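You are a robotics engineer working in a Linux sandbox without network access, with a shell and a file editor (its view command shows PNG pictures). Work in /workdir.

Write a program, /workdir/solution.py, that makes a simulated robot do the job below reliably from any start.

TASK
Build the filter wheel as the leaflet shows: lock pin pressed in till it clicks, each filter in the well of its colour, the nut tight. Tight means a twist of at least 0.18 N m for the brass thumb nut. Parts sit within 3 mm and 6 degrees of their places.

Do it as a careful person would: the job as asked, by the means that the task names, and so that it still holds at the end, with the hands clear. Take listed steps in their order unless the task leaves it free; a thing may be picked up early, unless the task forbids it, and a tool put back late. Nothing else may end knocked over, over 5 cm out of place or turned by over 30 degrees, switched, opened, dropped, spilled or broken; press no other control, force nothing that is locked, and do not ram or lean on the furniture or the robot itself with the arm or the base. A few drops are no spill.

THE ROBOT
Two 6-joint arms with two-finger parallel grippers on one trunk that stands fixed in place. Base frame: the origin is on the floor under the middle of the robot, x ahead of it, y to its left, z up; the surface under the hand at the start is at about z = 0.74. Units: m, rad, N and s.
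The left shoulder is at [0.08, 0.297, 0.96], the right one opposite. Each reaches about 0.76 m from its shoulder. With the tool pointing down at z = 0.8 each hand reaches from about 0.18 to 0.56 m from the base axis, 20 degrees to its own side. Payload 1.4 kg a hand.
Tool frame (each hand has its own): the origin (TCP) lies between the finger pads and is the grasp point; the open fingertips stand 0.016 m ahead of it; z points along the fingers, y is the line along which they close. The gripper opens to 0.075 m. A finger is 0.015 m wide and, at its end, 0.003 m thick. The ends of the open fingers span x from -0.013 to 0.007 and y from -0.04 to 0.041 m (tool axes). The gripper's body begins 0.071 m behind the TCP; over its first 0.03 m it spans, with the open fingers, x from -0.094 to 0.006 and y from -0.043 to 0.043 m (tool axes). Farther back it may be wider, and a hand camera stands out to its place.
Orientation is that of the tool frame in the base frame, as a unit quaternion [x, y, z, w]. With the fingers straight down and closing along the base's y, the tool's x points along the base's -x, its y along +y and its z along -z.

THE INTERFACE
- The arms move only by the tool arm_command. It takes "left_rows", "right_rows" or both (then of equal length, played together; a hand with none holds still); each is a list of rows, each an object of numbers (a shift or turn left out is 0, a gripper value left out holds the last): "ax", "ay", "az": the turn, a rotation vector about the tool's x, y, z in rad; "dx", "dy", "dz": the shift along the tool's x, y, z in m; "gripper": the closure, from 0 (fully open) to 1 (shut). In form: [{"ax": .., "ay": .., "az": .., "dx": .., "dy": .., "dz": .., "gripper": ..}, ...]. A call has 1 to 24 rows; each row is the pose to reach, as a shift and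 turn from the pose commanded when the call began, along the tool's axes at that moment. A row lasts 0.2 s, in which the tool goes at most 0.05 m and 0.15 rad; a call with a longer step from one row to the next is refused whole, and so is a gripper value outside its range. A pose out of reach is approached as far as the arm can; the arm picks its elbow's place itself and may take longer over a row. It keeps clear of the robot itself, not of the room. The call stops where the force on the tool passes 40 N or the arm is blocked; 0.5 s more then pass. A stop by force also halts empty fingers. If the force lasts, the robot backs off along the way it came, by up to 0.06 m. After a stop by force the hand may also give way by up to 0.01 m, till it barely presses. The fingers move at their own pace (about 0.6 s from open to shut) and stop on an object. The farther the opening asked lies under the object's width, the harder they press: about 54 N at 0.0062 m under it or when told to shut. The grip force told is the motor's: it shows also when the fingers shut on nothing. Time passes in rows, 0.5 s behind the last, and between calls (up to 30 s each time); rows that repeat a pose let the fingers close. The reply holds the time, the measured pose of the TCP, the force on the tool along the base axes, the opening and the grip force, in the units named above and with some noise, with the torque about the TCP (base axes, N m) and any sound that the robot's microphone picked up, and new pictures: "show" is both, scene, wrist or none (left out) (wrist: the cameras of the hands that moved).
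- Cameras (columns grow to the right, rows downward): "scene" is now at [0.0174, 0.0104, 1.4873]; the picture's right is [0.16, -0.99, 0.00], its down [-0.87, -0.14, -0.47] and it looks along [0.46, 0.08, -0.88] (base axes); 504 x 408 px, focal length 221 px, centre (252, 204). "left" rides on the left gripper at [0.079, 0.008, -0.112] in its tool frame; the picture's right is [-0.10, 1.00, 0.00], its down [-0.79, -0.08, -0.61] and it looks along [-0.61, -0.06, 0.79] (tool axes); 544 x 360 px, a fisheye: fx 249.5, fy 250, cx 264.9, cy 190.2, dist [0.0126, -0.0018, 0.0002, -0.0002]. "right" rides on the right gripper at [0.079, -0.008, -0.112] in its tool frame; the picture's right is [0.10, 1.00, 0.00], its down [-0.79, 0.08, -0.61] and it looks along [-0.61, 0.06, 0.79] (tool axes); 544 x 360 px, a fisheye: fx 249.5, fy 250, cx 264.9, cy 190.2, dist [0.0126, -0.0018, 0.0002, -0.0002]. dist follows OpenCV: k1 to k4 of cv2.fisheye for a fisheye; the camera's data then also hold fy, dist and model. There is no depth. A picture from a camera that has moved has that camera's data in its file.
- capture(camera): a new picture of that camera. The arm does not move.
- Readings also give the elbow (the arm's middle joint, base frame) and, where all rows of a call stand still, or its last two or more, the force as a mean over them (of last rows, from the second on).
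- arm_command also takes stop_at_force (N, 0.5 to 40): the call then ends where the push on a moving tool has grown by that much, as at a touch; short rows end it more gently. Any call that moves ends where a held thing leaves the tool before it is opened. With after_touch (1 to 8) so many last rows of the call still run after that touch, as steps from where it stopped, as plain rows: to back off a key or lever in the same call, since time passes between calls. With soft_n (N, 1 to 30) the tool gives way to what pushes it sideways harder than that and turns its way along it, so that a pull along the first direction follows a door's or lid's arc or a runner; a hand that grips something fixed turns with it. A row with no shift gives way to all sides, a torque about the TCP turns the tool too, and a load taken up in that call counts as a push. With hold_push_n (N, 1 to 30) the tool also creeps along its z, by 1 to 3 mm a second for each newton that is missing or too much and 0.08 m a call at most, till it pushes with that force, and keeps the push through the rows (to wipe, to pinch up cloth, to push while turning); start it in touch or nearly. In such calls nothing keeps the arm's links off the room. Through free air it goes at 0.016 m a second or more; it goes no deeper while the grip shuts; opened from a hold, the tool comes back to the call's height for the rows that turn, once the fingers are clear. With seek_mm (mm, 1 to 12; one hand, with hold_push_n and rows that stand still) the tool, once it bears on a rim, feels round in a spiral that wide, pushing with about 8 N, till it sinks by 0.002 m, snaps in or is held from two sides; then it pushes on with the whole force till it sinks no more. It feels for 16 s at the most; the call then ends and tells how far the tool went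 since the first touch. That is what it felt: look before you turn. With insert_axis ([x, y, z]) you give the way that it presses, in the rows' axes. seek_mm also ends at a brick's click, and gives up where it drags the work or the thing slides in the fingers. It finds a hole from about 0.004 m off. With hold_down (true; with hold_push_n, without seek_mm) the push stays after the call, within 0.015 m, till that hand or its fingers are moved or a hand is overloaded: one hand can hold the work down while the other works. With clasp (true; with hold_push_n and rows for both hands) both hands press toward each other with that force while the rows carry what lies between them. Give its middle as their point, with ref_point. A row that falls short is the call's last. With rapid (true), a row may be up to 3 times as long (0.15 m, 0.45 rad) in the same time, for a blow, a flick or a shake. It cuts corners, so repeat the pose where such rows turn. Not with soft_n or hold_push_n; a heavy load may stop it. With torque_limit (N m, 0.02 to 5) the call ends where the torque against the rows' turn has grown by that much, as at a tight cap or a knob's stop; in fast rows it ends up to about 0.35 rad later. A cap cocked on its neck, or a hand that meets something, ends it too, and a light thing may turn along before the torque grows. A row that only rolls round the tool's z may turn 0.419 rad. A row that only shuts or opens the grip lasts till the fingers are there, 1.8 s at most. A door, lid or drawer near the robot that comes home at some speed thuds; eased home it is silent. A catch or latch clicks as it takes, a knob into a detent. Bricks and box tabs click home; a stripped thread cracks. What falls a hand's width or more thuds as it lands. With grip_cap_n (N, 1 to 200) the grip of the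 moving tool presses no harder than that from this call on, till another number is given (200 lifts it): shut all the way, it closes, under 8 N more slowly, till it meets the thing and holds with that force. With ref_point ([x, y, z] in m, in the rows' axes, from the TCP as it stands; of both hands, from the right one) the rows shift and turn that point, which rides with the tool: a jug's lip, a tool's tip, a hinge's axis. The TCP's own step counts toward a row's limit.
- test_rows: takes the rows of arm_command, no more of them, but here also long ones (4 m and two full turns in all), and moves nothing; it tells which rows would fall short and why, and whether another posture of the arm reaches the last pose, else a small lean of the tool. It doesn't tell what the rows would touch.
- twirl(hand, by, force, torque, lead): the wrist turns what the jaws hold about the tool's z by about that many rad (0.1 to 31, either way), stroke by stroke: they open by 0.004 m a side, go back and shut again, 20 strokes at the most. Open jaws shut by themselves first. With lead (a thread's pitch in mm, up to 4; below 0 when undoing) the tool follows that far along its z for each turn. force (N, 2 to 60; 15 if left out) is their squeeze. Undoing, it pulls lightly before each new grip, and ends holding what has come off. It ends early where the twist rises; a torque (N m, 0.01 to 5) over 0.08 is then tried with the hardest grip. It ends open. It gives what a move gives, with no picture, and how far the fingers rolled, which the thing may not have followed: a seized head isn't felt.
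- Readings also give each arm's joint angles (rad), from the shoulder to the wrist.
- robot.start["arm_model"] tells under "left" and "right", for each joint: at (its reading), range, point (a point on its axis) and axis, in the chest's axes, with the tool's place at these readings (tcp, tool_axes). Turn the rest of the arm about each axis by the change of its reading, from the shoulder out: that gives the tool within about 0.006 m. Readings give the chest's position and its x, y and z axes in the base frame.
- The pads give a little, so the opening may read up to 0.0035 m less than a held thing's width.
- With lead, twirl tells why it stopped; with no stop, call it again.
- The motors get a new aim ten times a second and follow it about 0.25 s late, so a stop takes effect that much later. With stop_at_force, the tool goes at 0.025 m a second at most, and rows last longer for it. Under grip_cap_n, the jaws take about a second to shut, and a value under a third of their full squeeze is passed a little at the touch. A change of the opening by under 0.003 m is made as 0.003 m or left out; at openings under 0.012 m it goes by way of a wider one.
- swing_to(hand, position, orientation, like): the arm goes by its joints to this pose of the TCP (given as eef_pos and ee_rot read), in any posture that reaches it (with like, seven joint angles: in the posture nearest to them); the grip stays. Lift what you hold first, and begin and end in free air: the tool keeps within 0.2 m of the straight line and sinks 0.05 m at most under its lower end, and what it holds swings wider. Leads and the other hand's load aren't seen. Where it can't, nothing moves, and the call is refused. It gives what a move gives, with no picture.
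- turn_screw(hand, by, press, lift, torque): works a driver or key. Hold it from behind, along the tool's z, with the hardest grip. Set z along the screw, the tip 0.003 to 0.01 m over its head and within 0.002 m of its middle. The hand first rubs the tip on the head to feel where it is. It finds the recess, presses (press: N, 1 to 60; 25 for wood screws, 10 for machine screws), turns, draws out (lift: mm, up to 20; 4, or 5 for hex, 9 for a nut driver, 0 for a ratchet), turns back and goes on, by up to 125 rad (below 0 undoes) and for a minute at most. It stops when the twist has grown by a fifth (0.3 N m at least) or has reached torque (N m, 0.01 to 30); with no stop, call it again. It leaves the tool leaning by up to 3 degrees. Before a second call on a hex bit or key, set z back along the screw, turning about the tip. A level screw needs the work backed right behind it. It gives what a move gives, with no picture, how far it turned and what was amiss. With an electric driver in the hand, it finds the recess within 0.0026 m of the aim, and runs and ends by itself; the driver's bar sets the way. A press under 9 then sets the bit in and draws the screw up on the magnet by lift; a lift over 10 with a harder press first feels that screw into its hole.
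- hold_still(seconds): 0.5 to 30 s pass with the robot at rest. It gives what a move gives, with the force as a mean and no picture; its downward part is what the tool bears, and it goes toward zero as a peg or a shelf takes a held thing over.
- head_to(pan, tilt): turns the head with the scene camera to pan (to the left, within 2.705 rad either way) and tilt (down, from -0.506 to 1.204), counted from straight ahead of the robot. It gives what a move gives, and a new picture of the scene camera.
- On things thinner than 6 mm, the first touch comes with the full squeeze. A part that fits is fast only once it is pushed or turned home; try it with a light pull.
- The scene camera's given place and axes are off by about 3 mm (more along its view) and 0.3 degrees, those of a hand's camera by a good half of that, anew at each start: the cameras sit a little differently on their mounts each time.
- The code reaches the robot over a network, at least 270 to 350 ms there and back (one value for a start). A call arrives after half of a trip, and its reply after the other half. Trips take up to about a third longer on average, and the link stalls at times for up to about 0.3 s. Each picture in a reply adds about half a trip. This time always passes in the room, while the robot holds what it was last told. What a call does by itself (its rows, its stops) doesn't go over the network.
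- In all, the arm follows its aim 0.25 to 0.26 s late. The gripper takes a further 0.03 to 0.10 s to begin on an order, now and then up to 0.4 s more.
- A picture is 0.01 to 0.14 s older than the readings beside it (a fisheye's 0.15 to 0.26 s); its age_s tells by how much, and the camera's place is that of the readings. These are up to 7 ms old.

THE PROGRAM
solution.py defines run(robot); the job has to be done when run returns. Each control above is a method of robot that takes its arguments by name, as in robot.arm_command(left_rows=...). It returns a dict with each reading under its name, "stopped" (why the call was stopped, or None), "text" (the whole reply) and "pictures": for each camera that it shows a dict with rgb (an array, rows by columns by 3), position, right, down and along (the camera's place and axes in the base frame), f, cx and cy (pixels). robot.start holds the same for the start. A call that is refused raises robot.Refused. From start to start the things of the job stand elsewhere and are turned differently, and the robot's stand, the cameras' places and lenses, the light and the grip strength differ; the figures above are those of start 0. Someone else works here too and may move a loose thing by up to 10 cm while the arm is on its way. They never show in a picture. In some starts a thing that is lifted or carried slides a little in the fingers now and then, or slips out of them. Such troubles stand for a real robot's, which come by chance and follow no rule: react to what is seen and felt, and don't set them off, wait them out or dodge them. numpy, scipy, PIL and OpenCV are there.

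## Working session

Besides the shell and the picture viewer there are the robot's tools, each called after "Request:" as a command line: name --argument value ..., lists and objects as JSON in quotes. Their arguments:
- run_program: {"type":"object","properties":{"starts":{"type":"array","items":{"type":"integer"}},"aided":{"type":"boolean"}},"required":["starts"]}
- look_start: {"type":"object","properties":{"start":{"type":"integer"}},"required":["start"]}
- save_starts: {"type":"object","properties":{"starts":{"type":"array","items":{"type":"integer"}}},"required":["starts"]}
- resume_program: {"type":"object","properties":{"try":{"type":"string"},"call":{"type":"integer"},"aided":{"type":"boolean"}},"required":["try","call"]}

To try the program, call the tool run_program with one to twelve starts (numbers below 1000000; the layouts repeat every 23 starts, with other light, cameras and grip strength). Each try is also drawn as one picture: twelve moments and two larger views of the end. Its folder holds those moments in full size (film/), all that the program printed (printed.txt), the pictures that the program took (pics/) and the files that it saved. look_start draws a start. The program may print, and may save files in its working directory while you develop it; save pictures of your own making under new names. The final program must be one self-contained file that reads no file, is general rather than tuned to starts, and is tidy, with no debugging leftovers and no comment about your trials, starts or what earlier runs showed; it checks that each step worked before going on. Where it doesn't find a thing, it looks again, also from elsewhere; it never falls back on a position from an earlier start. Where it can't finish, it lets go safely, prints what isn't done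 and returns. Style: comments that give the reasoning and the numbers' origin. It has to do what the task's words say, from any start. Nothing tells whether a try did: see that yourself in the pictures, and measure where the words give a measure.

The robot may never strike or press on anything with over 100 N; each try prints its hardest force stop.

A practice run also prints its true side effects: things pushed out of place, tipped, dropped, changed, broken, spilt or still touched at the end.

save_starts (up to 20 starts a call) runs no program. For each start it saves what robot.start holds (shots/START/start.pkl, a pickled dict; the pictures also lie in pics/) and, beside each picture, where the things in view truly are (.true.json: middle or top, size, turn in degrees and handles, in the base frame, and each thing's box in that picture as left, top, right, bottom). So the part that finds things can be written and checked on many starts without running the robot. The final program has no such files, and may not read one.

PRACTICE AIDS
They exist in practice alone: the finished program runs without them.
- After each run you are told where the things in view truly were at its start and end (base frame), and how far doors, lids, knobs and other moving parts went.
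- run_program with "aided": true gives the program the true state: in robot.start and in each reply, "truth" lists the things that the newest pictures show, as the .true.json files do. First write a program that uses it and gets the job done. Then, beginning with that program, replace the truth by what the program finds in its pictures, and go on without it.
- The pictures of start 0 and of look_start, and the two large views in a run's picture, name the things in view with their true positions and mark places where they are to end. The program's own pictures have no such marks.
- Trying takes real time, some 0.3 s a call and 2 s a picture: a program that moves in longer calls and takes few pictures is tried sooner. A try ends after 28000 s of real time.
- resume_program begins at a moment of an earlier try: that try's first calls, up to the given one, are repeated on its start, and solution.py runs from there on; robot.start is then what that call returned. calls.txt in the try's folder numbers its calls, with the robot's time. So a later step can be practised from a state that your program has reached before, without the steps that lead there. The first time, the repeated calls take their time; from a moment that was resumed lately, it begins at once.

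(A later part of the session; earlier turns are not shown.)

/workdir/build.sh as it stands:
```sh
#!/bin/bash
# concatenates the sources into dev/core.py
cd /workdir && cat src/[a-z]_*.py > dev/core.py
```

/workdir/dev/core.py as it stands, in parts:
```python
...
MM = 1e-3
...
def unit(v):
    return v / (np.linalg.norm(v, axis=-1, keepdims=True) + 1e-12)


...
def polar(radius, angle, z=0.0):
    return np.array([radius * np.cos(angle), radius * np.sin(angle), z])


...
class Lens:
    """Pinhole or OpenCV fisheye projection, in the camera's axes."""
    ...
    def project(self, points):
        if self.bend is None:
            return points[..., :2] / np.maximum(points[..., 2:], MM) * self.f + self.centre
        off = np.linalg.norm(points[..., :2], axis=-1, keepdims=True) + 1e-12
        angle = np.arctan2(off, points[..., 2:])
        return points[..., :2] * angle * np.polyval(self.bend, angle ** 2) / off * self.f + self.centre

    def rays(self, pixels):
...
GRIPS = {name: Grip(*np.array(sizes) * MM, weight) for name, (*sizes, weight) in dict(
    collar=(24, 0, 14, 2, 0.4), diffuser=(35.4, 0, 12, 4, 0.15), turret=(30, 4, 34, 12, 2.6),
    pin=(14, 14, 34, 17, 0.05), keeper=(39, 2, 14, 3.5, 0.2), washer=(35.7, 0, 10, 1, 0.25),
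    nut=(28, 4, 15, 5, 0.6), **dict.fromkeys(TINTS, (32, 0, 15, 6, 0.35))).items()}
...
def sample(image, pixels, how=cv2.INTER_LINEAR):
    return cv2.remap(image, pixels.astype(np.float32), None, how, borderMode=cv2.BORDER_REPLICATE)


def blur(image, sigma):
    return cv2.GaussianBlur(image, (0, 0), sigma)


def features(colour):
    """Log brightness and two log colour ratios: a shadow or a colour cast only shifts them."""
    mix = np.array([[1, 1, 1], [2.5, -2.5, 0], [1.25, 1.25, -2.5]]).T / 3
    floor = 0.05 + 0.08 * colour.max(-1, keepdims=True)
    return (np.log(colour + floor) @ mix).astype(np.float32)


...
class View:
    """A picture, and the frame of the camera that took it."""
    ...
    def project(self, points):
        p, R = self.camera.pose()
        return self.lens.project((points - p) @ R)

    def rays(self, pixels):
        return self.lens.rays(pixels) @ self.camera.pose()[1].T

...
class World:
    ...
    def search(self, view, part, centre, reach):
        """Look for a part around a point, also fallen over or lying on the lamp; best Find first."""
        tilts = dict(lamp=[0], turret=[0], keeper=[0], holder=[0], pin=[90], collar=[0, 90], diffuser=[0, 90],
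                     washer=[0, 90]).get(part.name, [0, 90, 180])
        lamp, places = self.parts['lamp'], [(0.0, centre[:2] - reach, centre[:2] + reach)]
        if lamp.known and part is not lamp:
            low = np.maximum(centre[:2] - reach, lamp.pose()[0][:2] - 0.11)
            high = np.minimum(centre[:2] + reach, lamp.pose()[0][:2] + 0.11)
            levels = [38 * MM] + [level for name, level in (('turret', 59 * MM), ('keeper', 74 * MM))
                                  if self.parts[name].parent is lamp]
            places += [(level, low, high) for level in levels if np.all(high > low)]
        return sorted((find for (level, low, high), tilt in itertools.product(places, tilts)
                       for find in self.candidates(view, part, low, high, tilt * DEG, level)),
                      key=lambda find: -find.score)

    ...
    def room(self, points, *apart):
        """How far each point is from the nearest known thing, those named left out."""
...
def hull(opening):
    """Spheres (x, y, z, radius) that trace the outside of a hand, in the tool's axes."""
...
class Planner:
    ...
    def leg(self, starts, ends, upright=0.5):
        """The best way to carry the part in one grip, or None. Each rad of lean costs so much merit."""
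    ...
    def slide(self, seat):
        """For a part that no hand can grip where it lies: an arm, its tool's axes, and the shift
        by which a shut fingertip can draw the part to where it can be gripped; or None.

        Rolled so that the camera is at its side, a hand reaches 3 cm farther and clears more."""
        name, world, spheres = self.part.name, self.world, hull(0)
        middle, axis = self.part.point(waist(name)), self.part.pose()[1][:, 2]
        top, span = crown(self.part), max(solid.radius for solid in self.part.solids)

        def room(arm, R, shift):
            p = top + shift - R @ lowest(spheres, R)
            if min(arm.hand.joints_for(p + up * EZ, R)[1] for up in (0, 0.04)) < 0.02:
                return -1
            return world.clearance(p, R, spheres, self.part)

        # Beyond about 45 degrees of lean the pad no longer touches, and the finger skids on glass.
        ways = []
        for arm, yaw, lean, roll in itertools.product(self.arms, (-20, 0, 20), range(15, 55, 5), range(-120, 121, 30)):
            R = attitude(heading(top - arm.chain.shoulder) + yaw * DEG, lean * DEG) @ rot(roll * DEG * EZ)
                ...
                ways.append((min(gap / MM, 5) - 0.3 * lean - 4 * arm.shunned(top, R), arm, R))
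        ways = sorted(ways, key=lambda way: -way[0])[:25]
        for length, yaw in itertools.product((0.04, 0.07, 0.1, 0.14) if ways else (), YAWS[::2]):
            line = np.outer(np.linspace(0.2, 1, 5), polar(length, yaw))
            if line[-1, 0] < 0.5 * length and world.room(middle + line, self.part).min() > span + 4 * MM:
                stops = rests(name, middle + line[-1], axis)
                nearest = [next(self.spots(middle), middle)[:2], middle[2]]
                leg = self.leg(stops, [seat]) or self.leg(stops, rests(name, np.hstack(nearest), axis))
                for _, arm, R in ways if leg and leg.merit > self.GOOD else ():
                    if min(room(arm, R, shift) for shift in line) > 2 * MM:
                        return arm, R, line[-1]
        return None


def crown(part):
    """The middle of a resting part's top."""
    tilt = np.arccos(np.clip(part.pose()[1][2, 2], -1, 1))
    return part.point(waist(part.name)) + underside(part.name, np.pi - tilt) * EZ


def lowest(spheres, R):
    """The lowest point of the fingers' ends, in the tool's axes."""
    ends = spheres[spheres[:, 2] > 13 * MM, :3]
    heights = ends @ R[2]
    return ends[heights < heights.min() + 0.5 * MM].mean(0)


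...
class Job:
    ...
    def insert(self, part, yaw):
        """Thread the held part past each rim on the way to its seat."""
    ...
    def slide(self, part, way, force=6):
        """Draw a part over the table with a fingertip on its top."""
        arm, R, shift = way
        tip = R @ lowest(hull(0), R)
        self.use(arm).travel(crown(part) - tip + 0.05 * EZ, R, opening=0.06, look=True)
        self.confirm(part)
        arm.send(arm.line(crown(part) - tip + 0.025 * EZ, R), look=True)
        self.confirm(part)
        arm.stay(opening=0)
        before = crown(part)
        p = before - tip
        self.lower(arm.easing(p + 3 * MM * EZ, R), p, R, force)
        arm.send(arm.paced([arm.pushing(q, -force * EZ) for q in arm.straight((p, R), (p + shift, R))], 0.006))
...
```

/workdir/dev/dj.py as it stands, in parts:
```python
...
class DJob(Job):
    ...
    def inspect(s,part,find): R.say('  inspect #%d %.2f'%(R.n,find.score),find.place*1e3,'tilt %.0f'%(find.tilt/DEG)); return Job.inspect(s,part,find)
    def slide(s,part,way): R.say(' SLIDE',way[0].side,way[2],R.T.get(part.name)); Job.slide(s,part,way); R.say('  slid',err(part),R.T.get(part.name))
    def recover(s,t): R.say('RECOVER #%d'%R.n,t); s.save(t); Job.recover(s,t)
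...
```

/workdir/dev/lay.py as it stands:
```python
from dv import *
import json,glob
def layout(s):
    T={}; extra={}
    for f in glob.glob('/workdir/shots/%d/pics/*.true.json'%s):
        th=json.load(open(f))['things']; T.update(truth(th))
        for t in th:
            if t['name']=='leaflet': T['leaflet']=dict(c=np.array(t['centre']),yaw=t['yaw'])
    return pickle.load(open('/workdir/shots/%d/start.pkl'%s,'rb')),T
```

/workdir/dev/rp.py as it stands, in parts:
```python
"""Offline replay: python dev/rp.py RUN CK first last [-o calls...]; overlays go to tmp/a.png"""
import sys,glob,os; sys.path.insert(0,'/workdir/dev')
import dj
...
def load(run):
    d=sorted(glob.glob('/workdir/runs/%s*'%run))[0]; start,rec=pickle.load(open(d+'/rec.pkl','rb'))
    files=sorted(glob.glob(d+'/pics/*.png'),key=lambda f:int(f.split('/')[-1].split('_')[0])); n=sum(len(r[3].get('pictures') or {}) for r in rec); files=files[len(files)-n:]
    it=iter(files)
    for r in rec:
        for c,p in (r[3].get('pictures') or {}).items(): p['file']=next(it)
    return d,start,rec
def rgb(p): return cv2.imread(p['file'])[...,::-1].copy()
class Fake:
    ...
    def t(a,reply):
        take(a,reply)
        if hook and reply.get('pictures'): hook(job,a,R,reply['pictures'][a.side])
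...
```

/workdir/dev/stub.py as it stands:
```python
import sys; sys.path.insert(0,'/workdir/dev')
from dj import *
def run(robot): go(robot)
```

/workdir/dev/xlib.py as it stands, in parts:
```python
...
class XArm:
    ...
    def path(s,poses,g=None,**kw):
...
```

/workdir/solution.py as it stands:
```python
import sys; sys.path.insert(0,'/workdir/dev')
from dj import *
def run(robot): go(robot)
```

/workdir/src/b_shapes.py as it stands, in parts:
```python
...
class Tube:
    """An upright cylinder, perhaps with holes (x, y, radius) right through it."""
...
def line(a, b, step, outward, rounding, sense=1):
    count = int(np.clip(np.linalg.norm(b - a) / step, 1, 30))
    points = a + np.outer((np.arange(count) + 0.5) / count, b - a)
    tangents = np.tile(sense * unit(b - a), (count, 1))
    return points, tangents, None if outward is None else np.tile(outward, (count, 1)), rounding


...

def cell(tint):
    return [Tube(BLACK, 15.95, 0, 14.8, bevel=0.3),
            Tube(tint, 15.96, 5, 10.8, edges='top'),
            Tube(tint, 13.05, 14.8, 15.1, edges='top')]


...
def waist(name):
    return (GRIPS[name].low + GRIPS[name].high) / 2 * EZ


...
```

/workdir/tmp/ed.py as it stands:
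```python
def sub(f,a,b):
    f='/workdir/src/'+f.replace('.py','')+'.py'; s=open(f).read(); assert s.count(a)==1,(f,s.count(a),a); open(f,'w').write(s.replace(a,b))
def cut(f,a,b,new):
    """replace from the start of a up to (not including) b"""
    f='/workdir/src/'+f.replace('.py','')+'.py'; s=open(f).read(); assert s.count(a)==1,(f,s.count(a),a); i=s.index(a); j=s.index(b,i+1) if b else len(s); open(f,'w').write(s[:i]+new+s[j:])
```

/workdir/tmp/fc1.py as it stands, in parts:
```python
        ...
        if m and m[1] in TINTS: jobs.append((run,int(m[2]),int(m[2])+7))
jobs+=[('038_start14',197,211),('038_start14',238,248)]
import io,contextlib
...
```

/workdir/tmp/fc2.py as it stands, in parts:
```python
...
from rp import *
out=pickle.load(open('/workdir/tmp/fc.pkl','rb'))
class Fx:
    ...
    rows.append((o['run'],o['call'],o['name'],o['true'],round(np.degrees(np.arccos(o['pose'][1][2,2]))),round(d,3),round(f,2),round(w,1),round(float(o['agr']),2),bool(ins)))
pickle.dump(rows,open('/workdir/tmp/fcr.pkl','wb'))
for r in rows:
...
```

View /workdir/tmp/a.png

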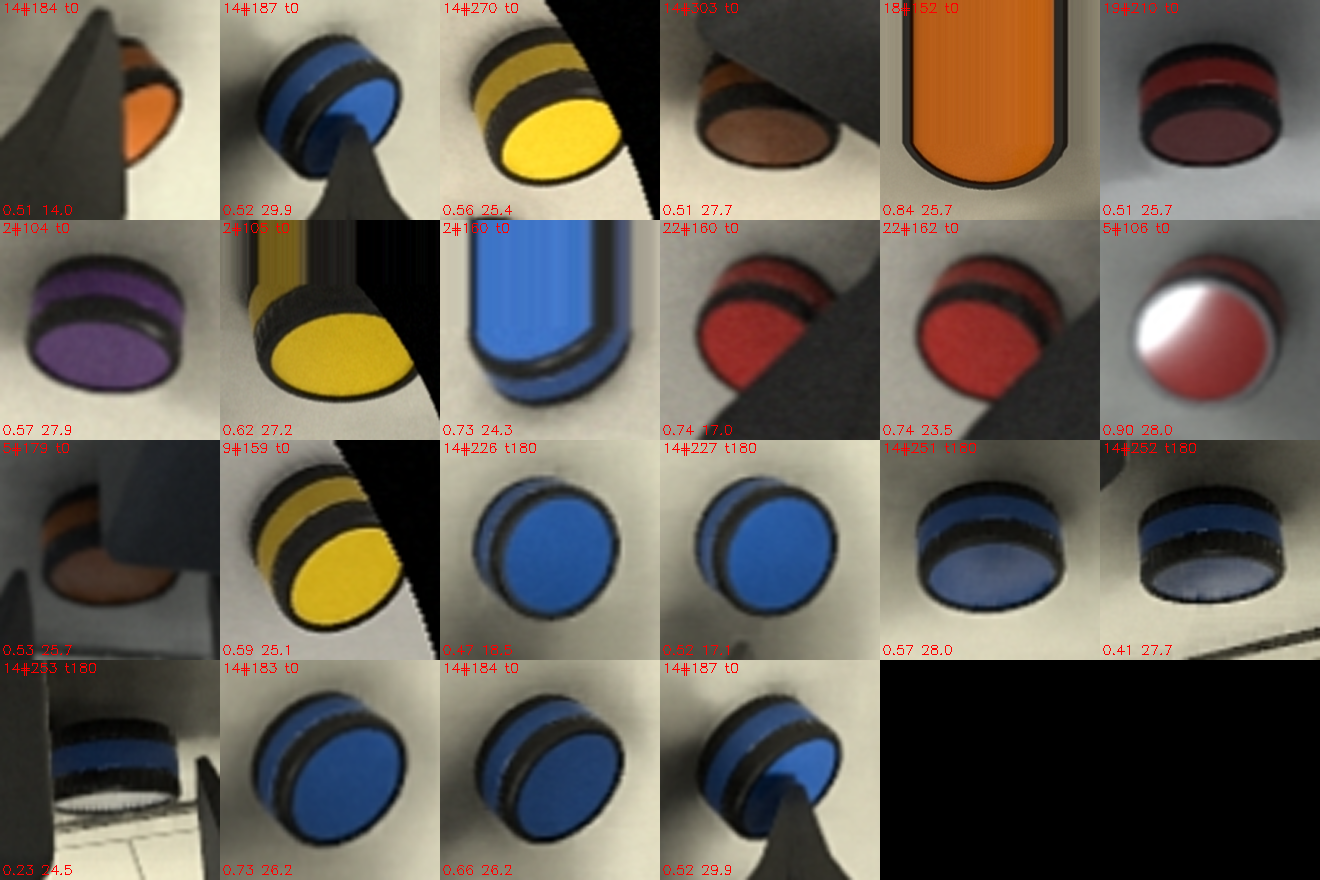

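```bash
cd /workdir; ./L 038_start2 | sed -n '/STEP purple/,/STEP blue/p' | grep -v -E "above|lower" | cut -c1-170 | head -30; cat > tmp/fc3.py <<'E'
import sys; sys.path.insert(0,'/workdir/dev')
from rp import *
out=pickle.load(open('/workdir/tmp/fc.pkl','rb')); rows=pickle.load(open('/workdir/tmp/fcr.pkl','rb'))
class Fx:
    def __init__(s,p): s.p=p
    def pose(s): return s.p
ims=[]
sel=[(o,r) for o,r in zip(out,rows) if r[3]==90]
for o,r in sel:
    v=View({**o['pic'],'rgb':rgb(o['pic'])},Fx(o['cam'])); c=v.project(o['pose'][0]+o['pose'][1]@waist('blue'))
    h=int(.026/r[5]*250); im=cv2.getRectSubPix(cv2.imread(o['pic']['file']),(2*h,2*h),tuple(c)); im=cv2.resize(im,(220,220),interpolation=cv2.INTER_CUBIC)
    cv2.putText(im,'%s#%d t%d'%(r[0][9:],r[1],r[3]),(2,12),0,.45,(0,0,255),1); cv2.putText(im,'%.2f %.1f'%(r[6],r[7]),(2,214),0,.45,(0,0,255),1); ims.append(im)
ims+=[0*ims[0]]*(-len(ims)%6)
cv2.imwrite('/workdir/tmp/a.png',np.vstack([np.hstack(ims[i:i+6]) for i in range(0,len(ims),6)]))
E
python3 tmp/fc3.py
```

```text
STEP purple #98 err [-1.  1. -0.]
 grip right merit 1.7 tilt 0>0 to [0.52 0.13 0.8 ]
  held #109 lean 50 open 31.2 agr 0.84 err [-1.7  0.2 -1.5] tilt 1 true 0
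>> Setback: the purple stays on a rim
RECOVER #126 the purple stays on a rim
STEP purple #139 err [-1.  1. -0.]
 grip right merit 2.0 tilt -90>-90 to [ 0.34 -0.06  0.76]
  held #146 lean -0 open 30.8 agr 0.55 err [-1.6  0.5  0. ] tilt 90 true 90
STEP purple #155 err [-2.  1. -0.]
 grip right merit 1.6 tilt -90>0 to [0.52 0.13 0.8 ]
  held #163 lean -34 open 30.4 agr 0.86 err [-2.4  1.9 -0.1] tilt 88 true 90
  confirm #167 lamp 0.66 [-2.1  1.3 -0.4]
  seated purple True 0.46 #176 bel [ 0.2 -0.2  0.7] t0 true [ 0.2 -0.4 -0.2] t0 agr 0.87 lamp 0.70
STEP blue #176 err [-1.  2. -0.]
```

View /workdir/tmp/a.png

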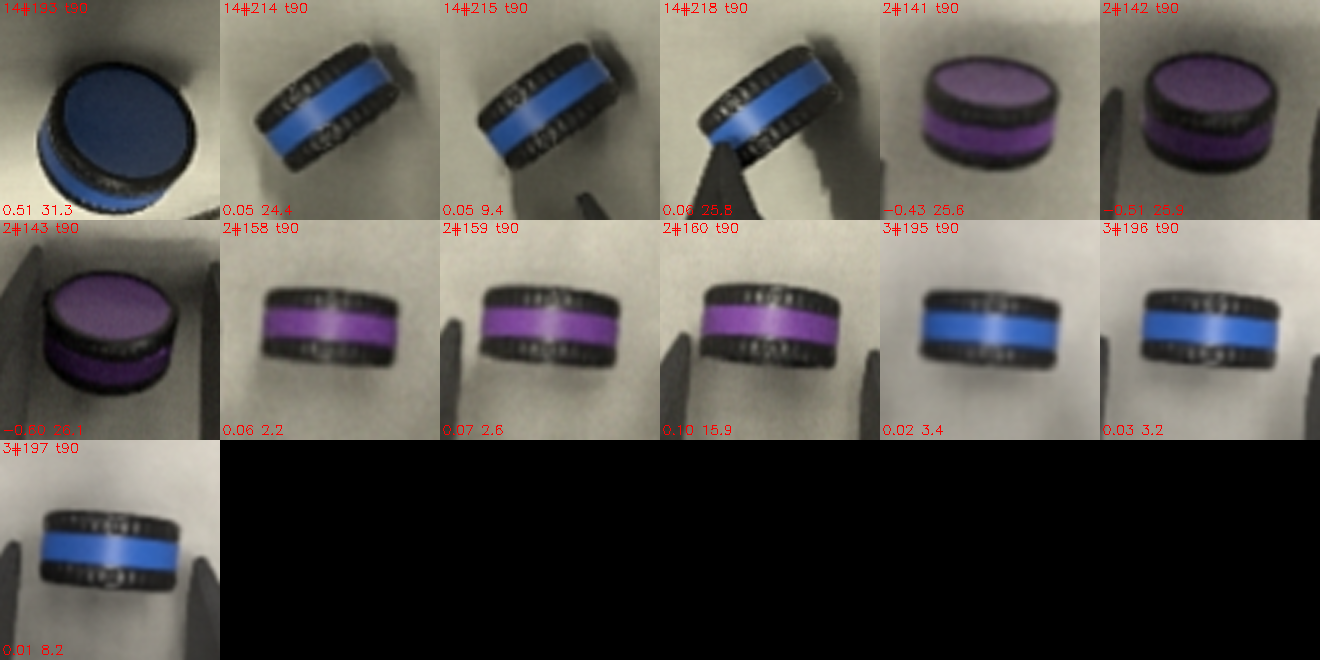

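```bash
cd /workdir; cat > tmp/fc4.py <<'E'
import sys; sys.path.insert(0,'/workdir/dev')
from rp import *
def flat(p,c,half=0.16,n=400):
    L=Lens(p); z=L.rays(np.array(c,float)); x=unit(np.cross([0,1,0],z)); y=np.cross(z,x)
    u,v=np.meshgrid(*[np.linspace(-half,half,n)]*2)
    return sample(cv2.imread(p['file']),L.project(z+u[...,None]*x+v[...,None]*y),cv2.INTER_CUBIC)
ims=[]
def find(p,name):
    im=(rgb(p)/255.)**2.2; f=features(im.astype(np.float32))[...,1:]; t=unit(features(np.array(TINTS[name]))[1:])
    s=blur(f@t-2*abs(f@t[::-1]*0+f@np.array([-t[1],t[0]])),5); y,x=np.unravel_index(s.argmax(),s.shape); return x,y
for run,name,calls in(('038_start14','blue',(183,184,226,227,238,242,251,252)),('038_start2','purple',(104,105,142,143))):
    d,start,rec=load(run)
    for n,_,_,r in rec:
        if n in calls:
            for p in (r.get('pictures') or {}).values():
                im=flat(p,find(p,name),.17,330); im=(255*(im/255.)**.6).astype(np.uint8); cv2.putText(im,str(n),(2,16),0,.6,(0,0,255),2); ims.append(im)
ims+=[0*ims[0]]*(-len(ims)%4)
cv2.imwrite('/workdir/tmp/a.png',np.vstack([np.hstack(ims[i:i+4]) for i in range(0,len(ims),4)]))
E
python3 tmp/fc4.py
```

```text
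(no output)
```

View /workdir/tmp/a.png

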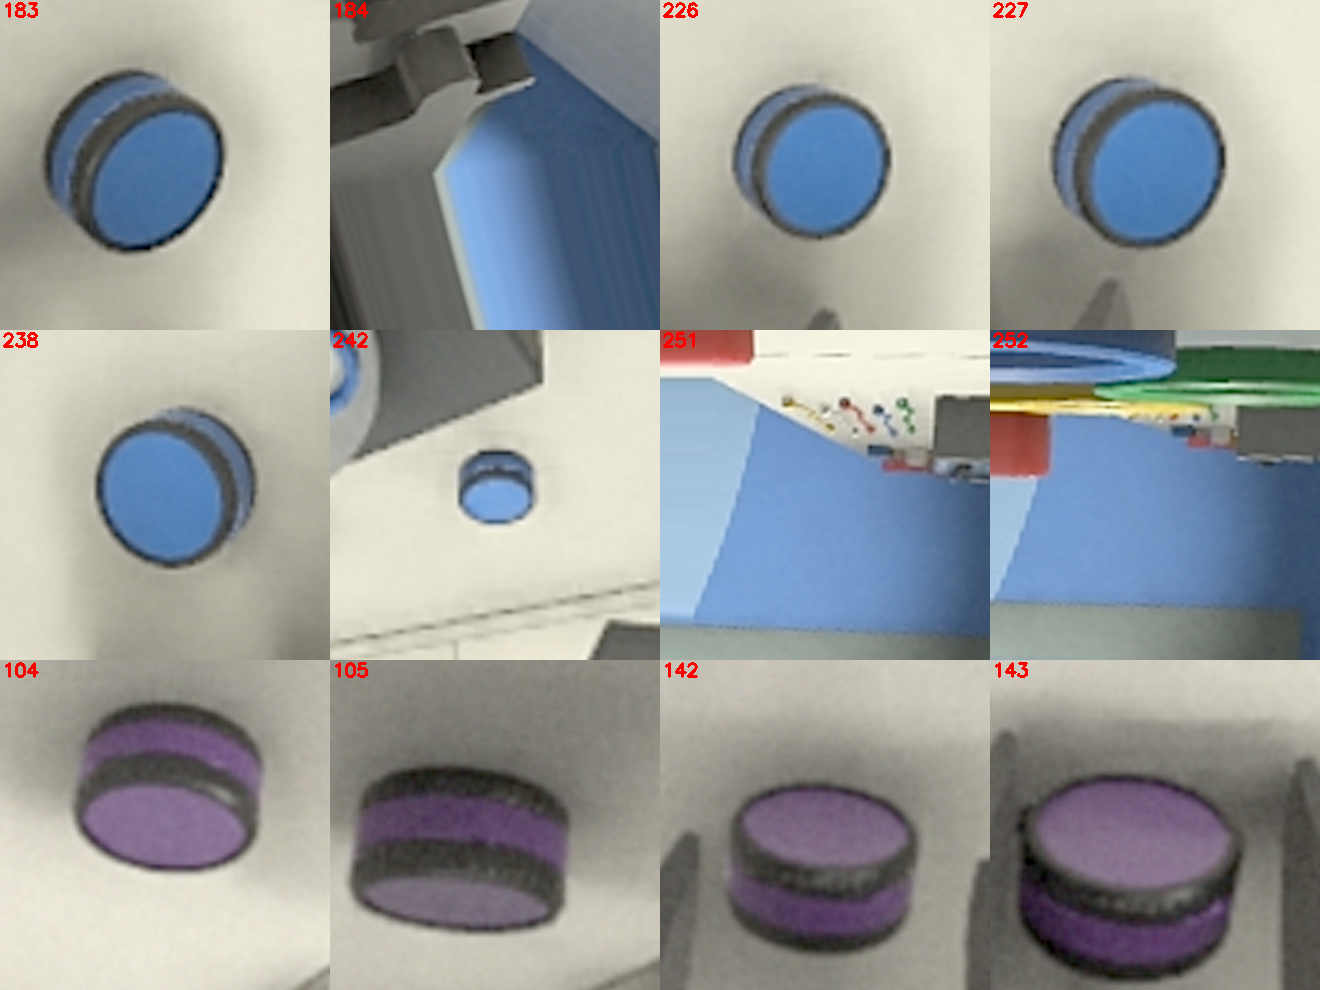

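```bash
cd /workdir; cat >> tmp/fc4.py <<'E'
for k,n in((0,183),(2,226),(3,227),(4,238)):
    im=(ims[k]/255.)**(2.2/.6); b=im[...,0]-im[...,2]; lev=np.median(b[150:180,150:180]) if n!=183 else np.median(b[165:195,140:170])
    m=(b>lev/2).astype(np.uint8); m=cv2.morphologyEx(m,cv2.MORPH_OPEN,np.ones((21,21))); c=max(cv2.findContours(m,0,1)[0],key=cv2.contourArea); (x,y),(a1,a2),ang=cv2.fitEllipse(c)
    u=polar(1,np.radians(ang+90))[:2]; t=np.arange(-110,110,.25); g=sample(im[...,2].astype(np.float32),(np.array([x,y])+t[:,None]*u)[None])[0]
    lo=t[np.flatnonzero(g<g[0]/2)[0]]; hi=t[np.flatnonzero(g<g[-1]/2)[-1]]
    print(n,a1,a2,hi-lo,a2/(hi-lo)*31.9)
E
python3 tmp/fc4.py; ls tmp/*.png dev/*.png 2>/dev/null | head -30; grep -rl -i "face up" --include=*.md --include=*.txt --include=*.py . 2>/dev/null | head
```

```text
183 98.62239074707031 142.891357421875 175.75 25.935899298764223
226 106.24376678466797 122.33528137207031 150.75 25.887200502613883
227 113.90644836425781 136.4700164794922 167.25 26.029258748554863
238 107.0387954711914 126.45162963867188 154.75 26.066604106453198
tmp/a.png
tmp/b.png
tmp/c.png
tmp/m0.png
tmp/m1.png
tmp/mask.png
tmp/o0.png
tmp/o1.png
tmp/o2.png
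tmp/o3.png
tmp/o4.png
tmp/o5.png
```

```bash
cd /workdir; find . -iname "*leaf*" | head; ls runs | head -12; ls runs/001_*/ runs/002_*/ | head -40; ls; ls tmp | tr '\n' ' '
```

```text
003_start0
004_start0
005_start0
006_start0
007_start0
008_start1
008_start2
008_start3
008_start4
008_start5
008_start6
008_start7
L
build.sh
dev
pics
runs
shots
solution.py
src
start0
tmp
tools_view.py
a.png a2.py aims.py b.png b1.py b2.py ba.pkl ba.py bl.py c.png c1.py c2.py c3.py ck503.pkl col.pkl col.py ds ds.py e1.pkl e1.py e10.py e2.py e3.py e4.py ed.py em.py em2.py em3.py ev.py f_job_old.py fc.pkl fc1.py fc2.py fc3.py fc4.py fcr.pkl fing.py fing2.py fv.pkl k.py m.py m0.png m1.png mask.png mk.py mk2.py mv.py mv2.py nt0.py nt2.py nt3.py nt4.py nt5.py nt6.py nt7.py o0.png o1 o1.png o1.txt o2 o2.png o2.txt o3.png o4.png o5.png old ov.py p5.py patches5.pkl patches9.pkl pv.py r1.py rec.pkl rep.py rp s.py s1.py s2.py se.py se1.pkl se2.pkl se3.py se4.py sl.py sl2.py snap st1.py st2.py t1.py t2.py t3.py t3p.py t4.py t5.py t6.py t8.py t9.py tv.py ls: cannot access 'runs/001_*/': No such file or directory
ls: cannot access 'runs/002_*/': No such file or directory
```

```bash
cd /workdir; ls runs/00[3-5]_start0/pics | head -60 | tr '\n' ' '
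```

```text
runs/003_start0/pics: 000_left.json 000_left.png 000_right.json 000_right.png 000_scene.json 000_scene.png 002_left.json 002_left.png 004_left.json 004_left.png 007_left.json 007_left.png 009_left.json 009_left.png 011_left.json 011_left.png 014_left.json 014_left.png 016_left.json 016_left.png  runs/004_start0/pics: 000_left.json 000_left.png 000_right.json 000_right.png 000_scene.json 000_scene.png 013_left.json 013_left.png 016_left.json 016_left.png 020_left.json 020_left.png 023_left.json 023_left.png  runs/005_start0/pics: 000_left.json 000_left.png 000_right.json 000_right.png 000_scene.json 000_scene.png 004_left.json 004_left.png 008_left.json 008_left.png 011_left.json 011_left.png 015_left.json 015_left.png 018_left.json 018_left.png 022_left.json 022_left.png 026_left.json 026_left.png 029_left.json 
```

```bash
cd /workdir; python3 - <<'E'
import cv2,glob,numpy as np
f=sorted(glob.glob('runs/004_start0/pics/0[1-9]*_left.png'))
ims=[cv2.resize(cv2.rotate(cv2.imread(x),cv2.ROTATE_180),None,fx=1.4,fy=1.4,interpolation=cv2.INTER_CUBIC) for x in f]
cv2.imwrite('tmp/a.png',np.vstack([np.hstack(ims[:2]),np.hstack(ims[2:4])]))
E
```

```text
(no output)
```

View /workdir/tmp/a.png

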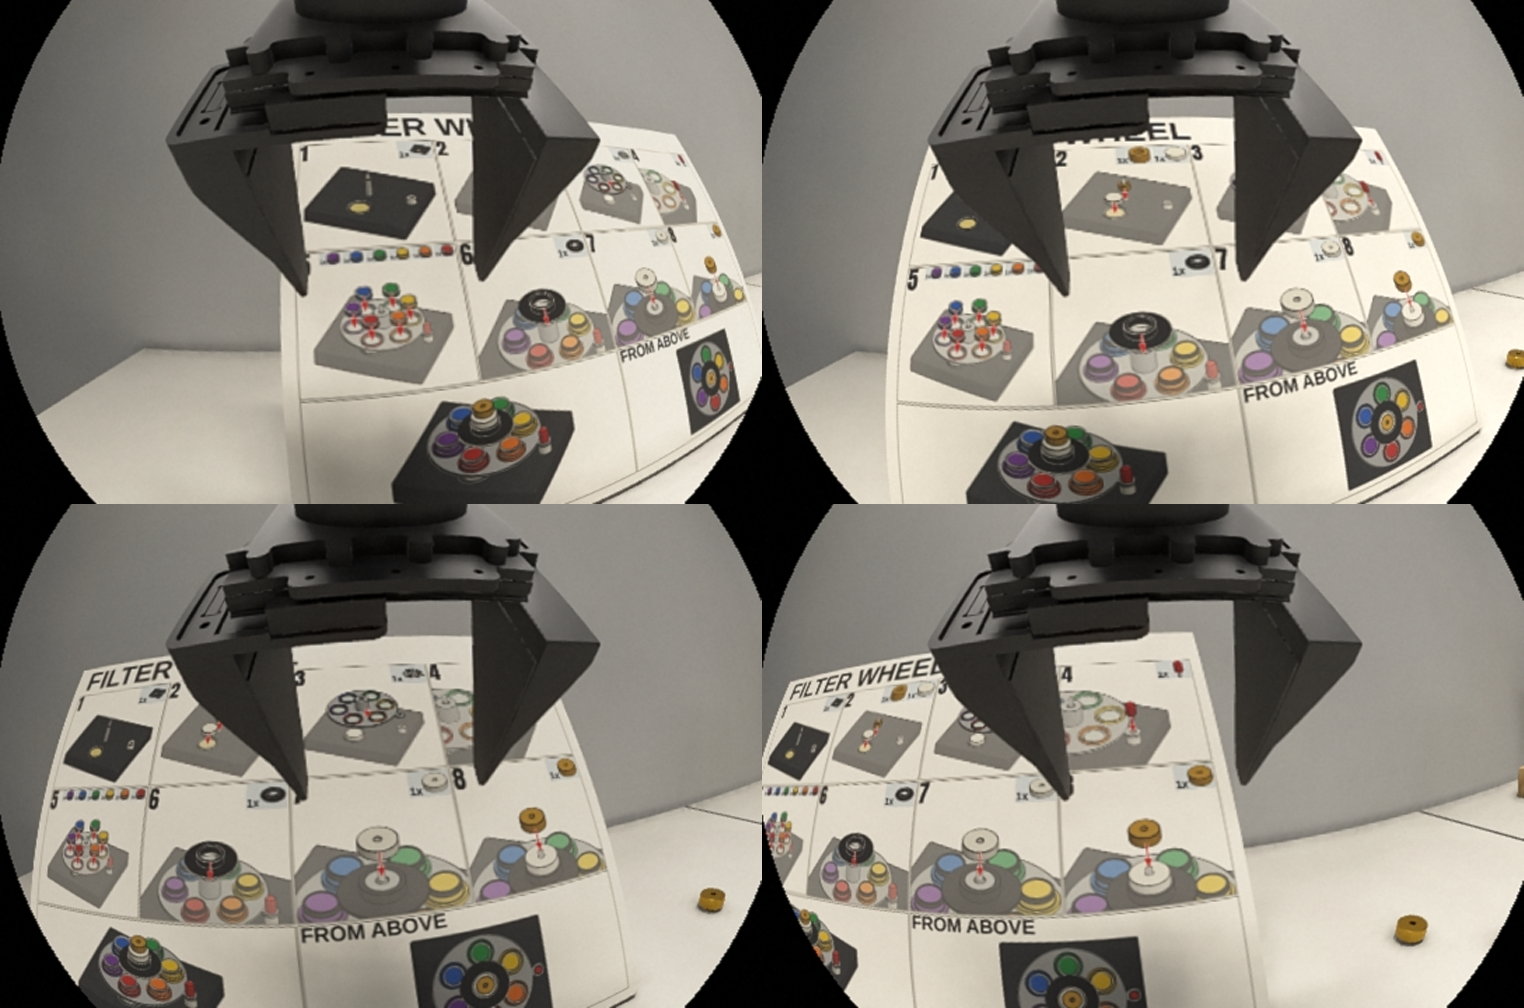

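```bash
cd /workdir; python3 - <<'E'
import sys; sys.path.insert(0,'/workdir/tmp')
from ed import *
sub('b_shapes',"""def cell(tint):
""",'''def cell(tint):
    """A black ring with a coloured band, and glass at both ends."""
''')
sub('b_shapes',"Tube(tint, 13.05, 14.8, 15.1, edges='top')]","Tube(tint, 13.05, -0.1, 15.1, edges='top foot')]")
cut('c_vision',"        tilts = dict(lamp=[0]","        lamp, places =","""        tilts = dict(lamp=[0], turret=[0], keeper=[0], pin=[90], nut=[0, 90, 180]).get(part.name, [0, 90])
""")
sub('e_plan','''        """For a part that no hand can grip where it lies: an arm, its tool's axes, and the shift
        by which a shut fingertip can draw the part to where it can be gripped; or None.
''','''        """For a part that no hand can grip where it lies: an arm, its tool's axes, and from where
        to where (from the part's top) a shut fingertip can draw it within reach; or None.
''')
sub('e_plan',"""        top, span = crown(self.part), max(solid.radius for solid in self.part.solids)
""","""        top, span = crown(self.part), max(solid.radius for solid in self.part.solids)
        # The drag would tip a part that is as tall as its radius, unless the finger is behind its middle.
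        behind = np.clip(GRIPS[name].high - GRIPS[name].width / 2 + 7 * MM, 0, 7 * MM) * abs(axis[2])
""")
sub('e_plan',"""                for _, arm, R in ways if leg and leg.merit > self.GOOD else ():
                    if min(room(arm, R, shift) for shift in line) > 2 * MM:
                        return arm, R, line[-1]
""","""                touch = -polar(behind, yaw)
                for _, arm, R in ways if leg and leg.merit > self.GOOD else ():
                    if room(arm, R, touch) > -3 * MM and min(room(arm, R, at) for at in touch + line) > 2 * MM:
                        return arm, R, touch, line[-1]
""")
sub('f_job',"""        arm, R, shift = way
        tip = R @ lowest(hull(0), R)
""","""        arm, R, touch, shift = way
        tip = R @ lowest(hull(0), R) - touch
""")
E
sed -i 's/way\[0\].side,way\[2\]/way[0].side,way[2]*1e3,way[3]/' dev/dj.py
python3 - <<'E'
import sys; sys.path.insert(0,'/workdir/tmp')
from ed import *
sub('e_plan','''an arm, its tool's axes, and from where
        to where (from the part's top) a shut fingertip can draw it within reach; or None.''','''an arm, its tool's axes, where from the
        middle of the part's top a shut fingertip is to press, and how far to draw it; or None.''')
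E
./build.sh; cat tmp/t5.py | head -40; grep -n "search(" src/*.py
```

```text
import sys; sys.path.insert(0,'/workdir/dev')
from lay import *
for s in map(int,sys.argv[1:]):
    st,T=layout(s); W=World(st); arms=[Arm(None,W,k) for k in('left','right')]
    lay_truth(W,{k:v for k,v in T.items() if k!='leaflet'})
    edge=min(v['c'][0] for v in T.values())-.01; W.lay(W.parts["floor"],np.array([edge,0,0]),0)
    out=[]; t0=time.time(); lamp=W.parts['lamp']
    for n in SEATS:
        part=W.parts[n]; txt=''
        if n not in T: out.append(n+':?'); part.put(lamp,SEATS[n][0],np.eye(3),np.zeros(6)); part.known=True; continue
        goal=Rest(lamp.point(SEATS[n][0]+waist(n)),0,YAWS,waist(n)[2]-GRIPS[n].clear,14*(n=='pin'))
        ln=lambda r,y: np.arcsin(tool_pose(leg.hold,r.middle,axis_of(y,r.tilt),y)[1][:,2]@polar(1,y))/DEG
        for k in range(4):
            leg=Planner(arms,part).route(goal) or Planner(arms,part).route(goal,.0025)
            if leg is None:
                txt+='NONE'; sl=Planner(arms,part).slide(goal)
                if sl is None: break
                txt+="[slide %.0f]"%(np.arccos(-sl[1][2,2])/DEG); part.p=part.p+sl[2]; continue
            txt+='%s%.0f%s%s'%(leg.arm.side[0],ln(leg.start,leg.start_yaw)+1e-3,'' if leg.start.tilt==leg.end.tilt else '/%.0f'%ln(leg.end,leg.end_yaw),'(%.1f)'%leg.merit if leg.merit<1.5 else '')
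            if leg.end is goal: break
            txt+='>'; R=rot(leg.end_yaw*EZ)@rot(-leg.end.tilt*EY); part.put(None,leg.end.middle-R@waist(n),R,np.zeros(6))
        part.put(lamp,SEATS[n][0],np.eye(3),np.zeros(6))
        if n=='pin':
            g=goal._replace(push=35); leg=Planner(arms,part).leg([g],[g],3); txt+='+'+('NOPRESS' if leg is None else '%s%.0f'%(leg.arm.side[0],ln(g,leg.start_yaw)+1e-3))
        if n in('nut','turret'): a,h,lo,hi=Planner(arms,part).sweep(goal); txt+='~%s%.0f:%.0f'%(a.side[0],np.arccos(-h[1][2])/DEG,(hi-lo)/DEG)
        out.append(n[0]+':'+txt)
    print(s,'%.0fs'%(time.time()-t0),' '.join(out),flush=True)
src/c_vision.py:485:    def search(self, view, part, centre, reach):
src/f_job.py:77:            finds = self.world.search(view, part, centre, reach) if view else []
src/f_job.py:110:        finds = world.search(view, part, point, 0.04) if view else []
```

```bash
cd /workdir; sed -i 's/part.p+sl\[2\]/part.p+sl[3]/' tmp/t5.py; OMP_NUM_THREADS=1 python3 tmp/t5.py 3 2; cp dev/stub.py solution.py
```

```text
3 26s c:l20 d:l0 t:l20~l30:150 p:l-37/53(1.4)+r30 p:r40 b:r50>l20 g:r44 y:l30 o:r30 r:r30 k:l30 w:NONE[slide 45]r50(1.4) n:r50~l30:130
2 24s c:l10 d:l0 t:l10~l0:240 p:l-30/60(1.3)+l0 p:r50 b:l30 g:l20 y:r30 o:l20 r:l20 k:r40 w:l40 n:r40~l10:230
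```

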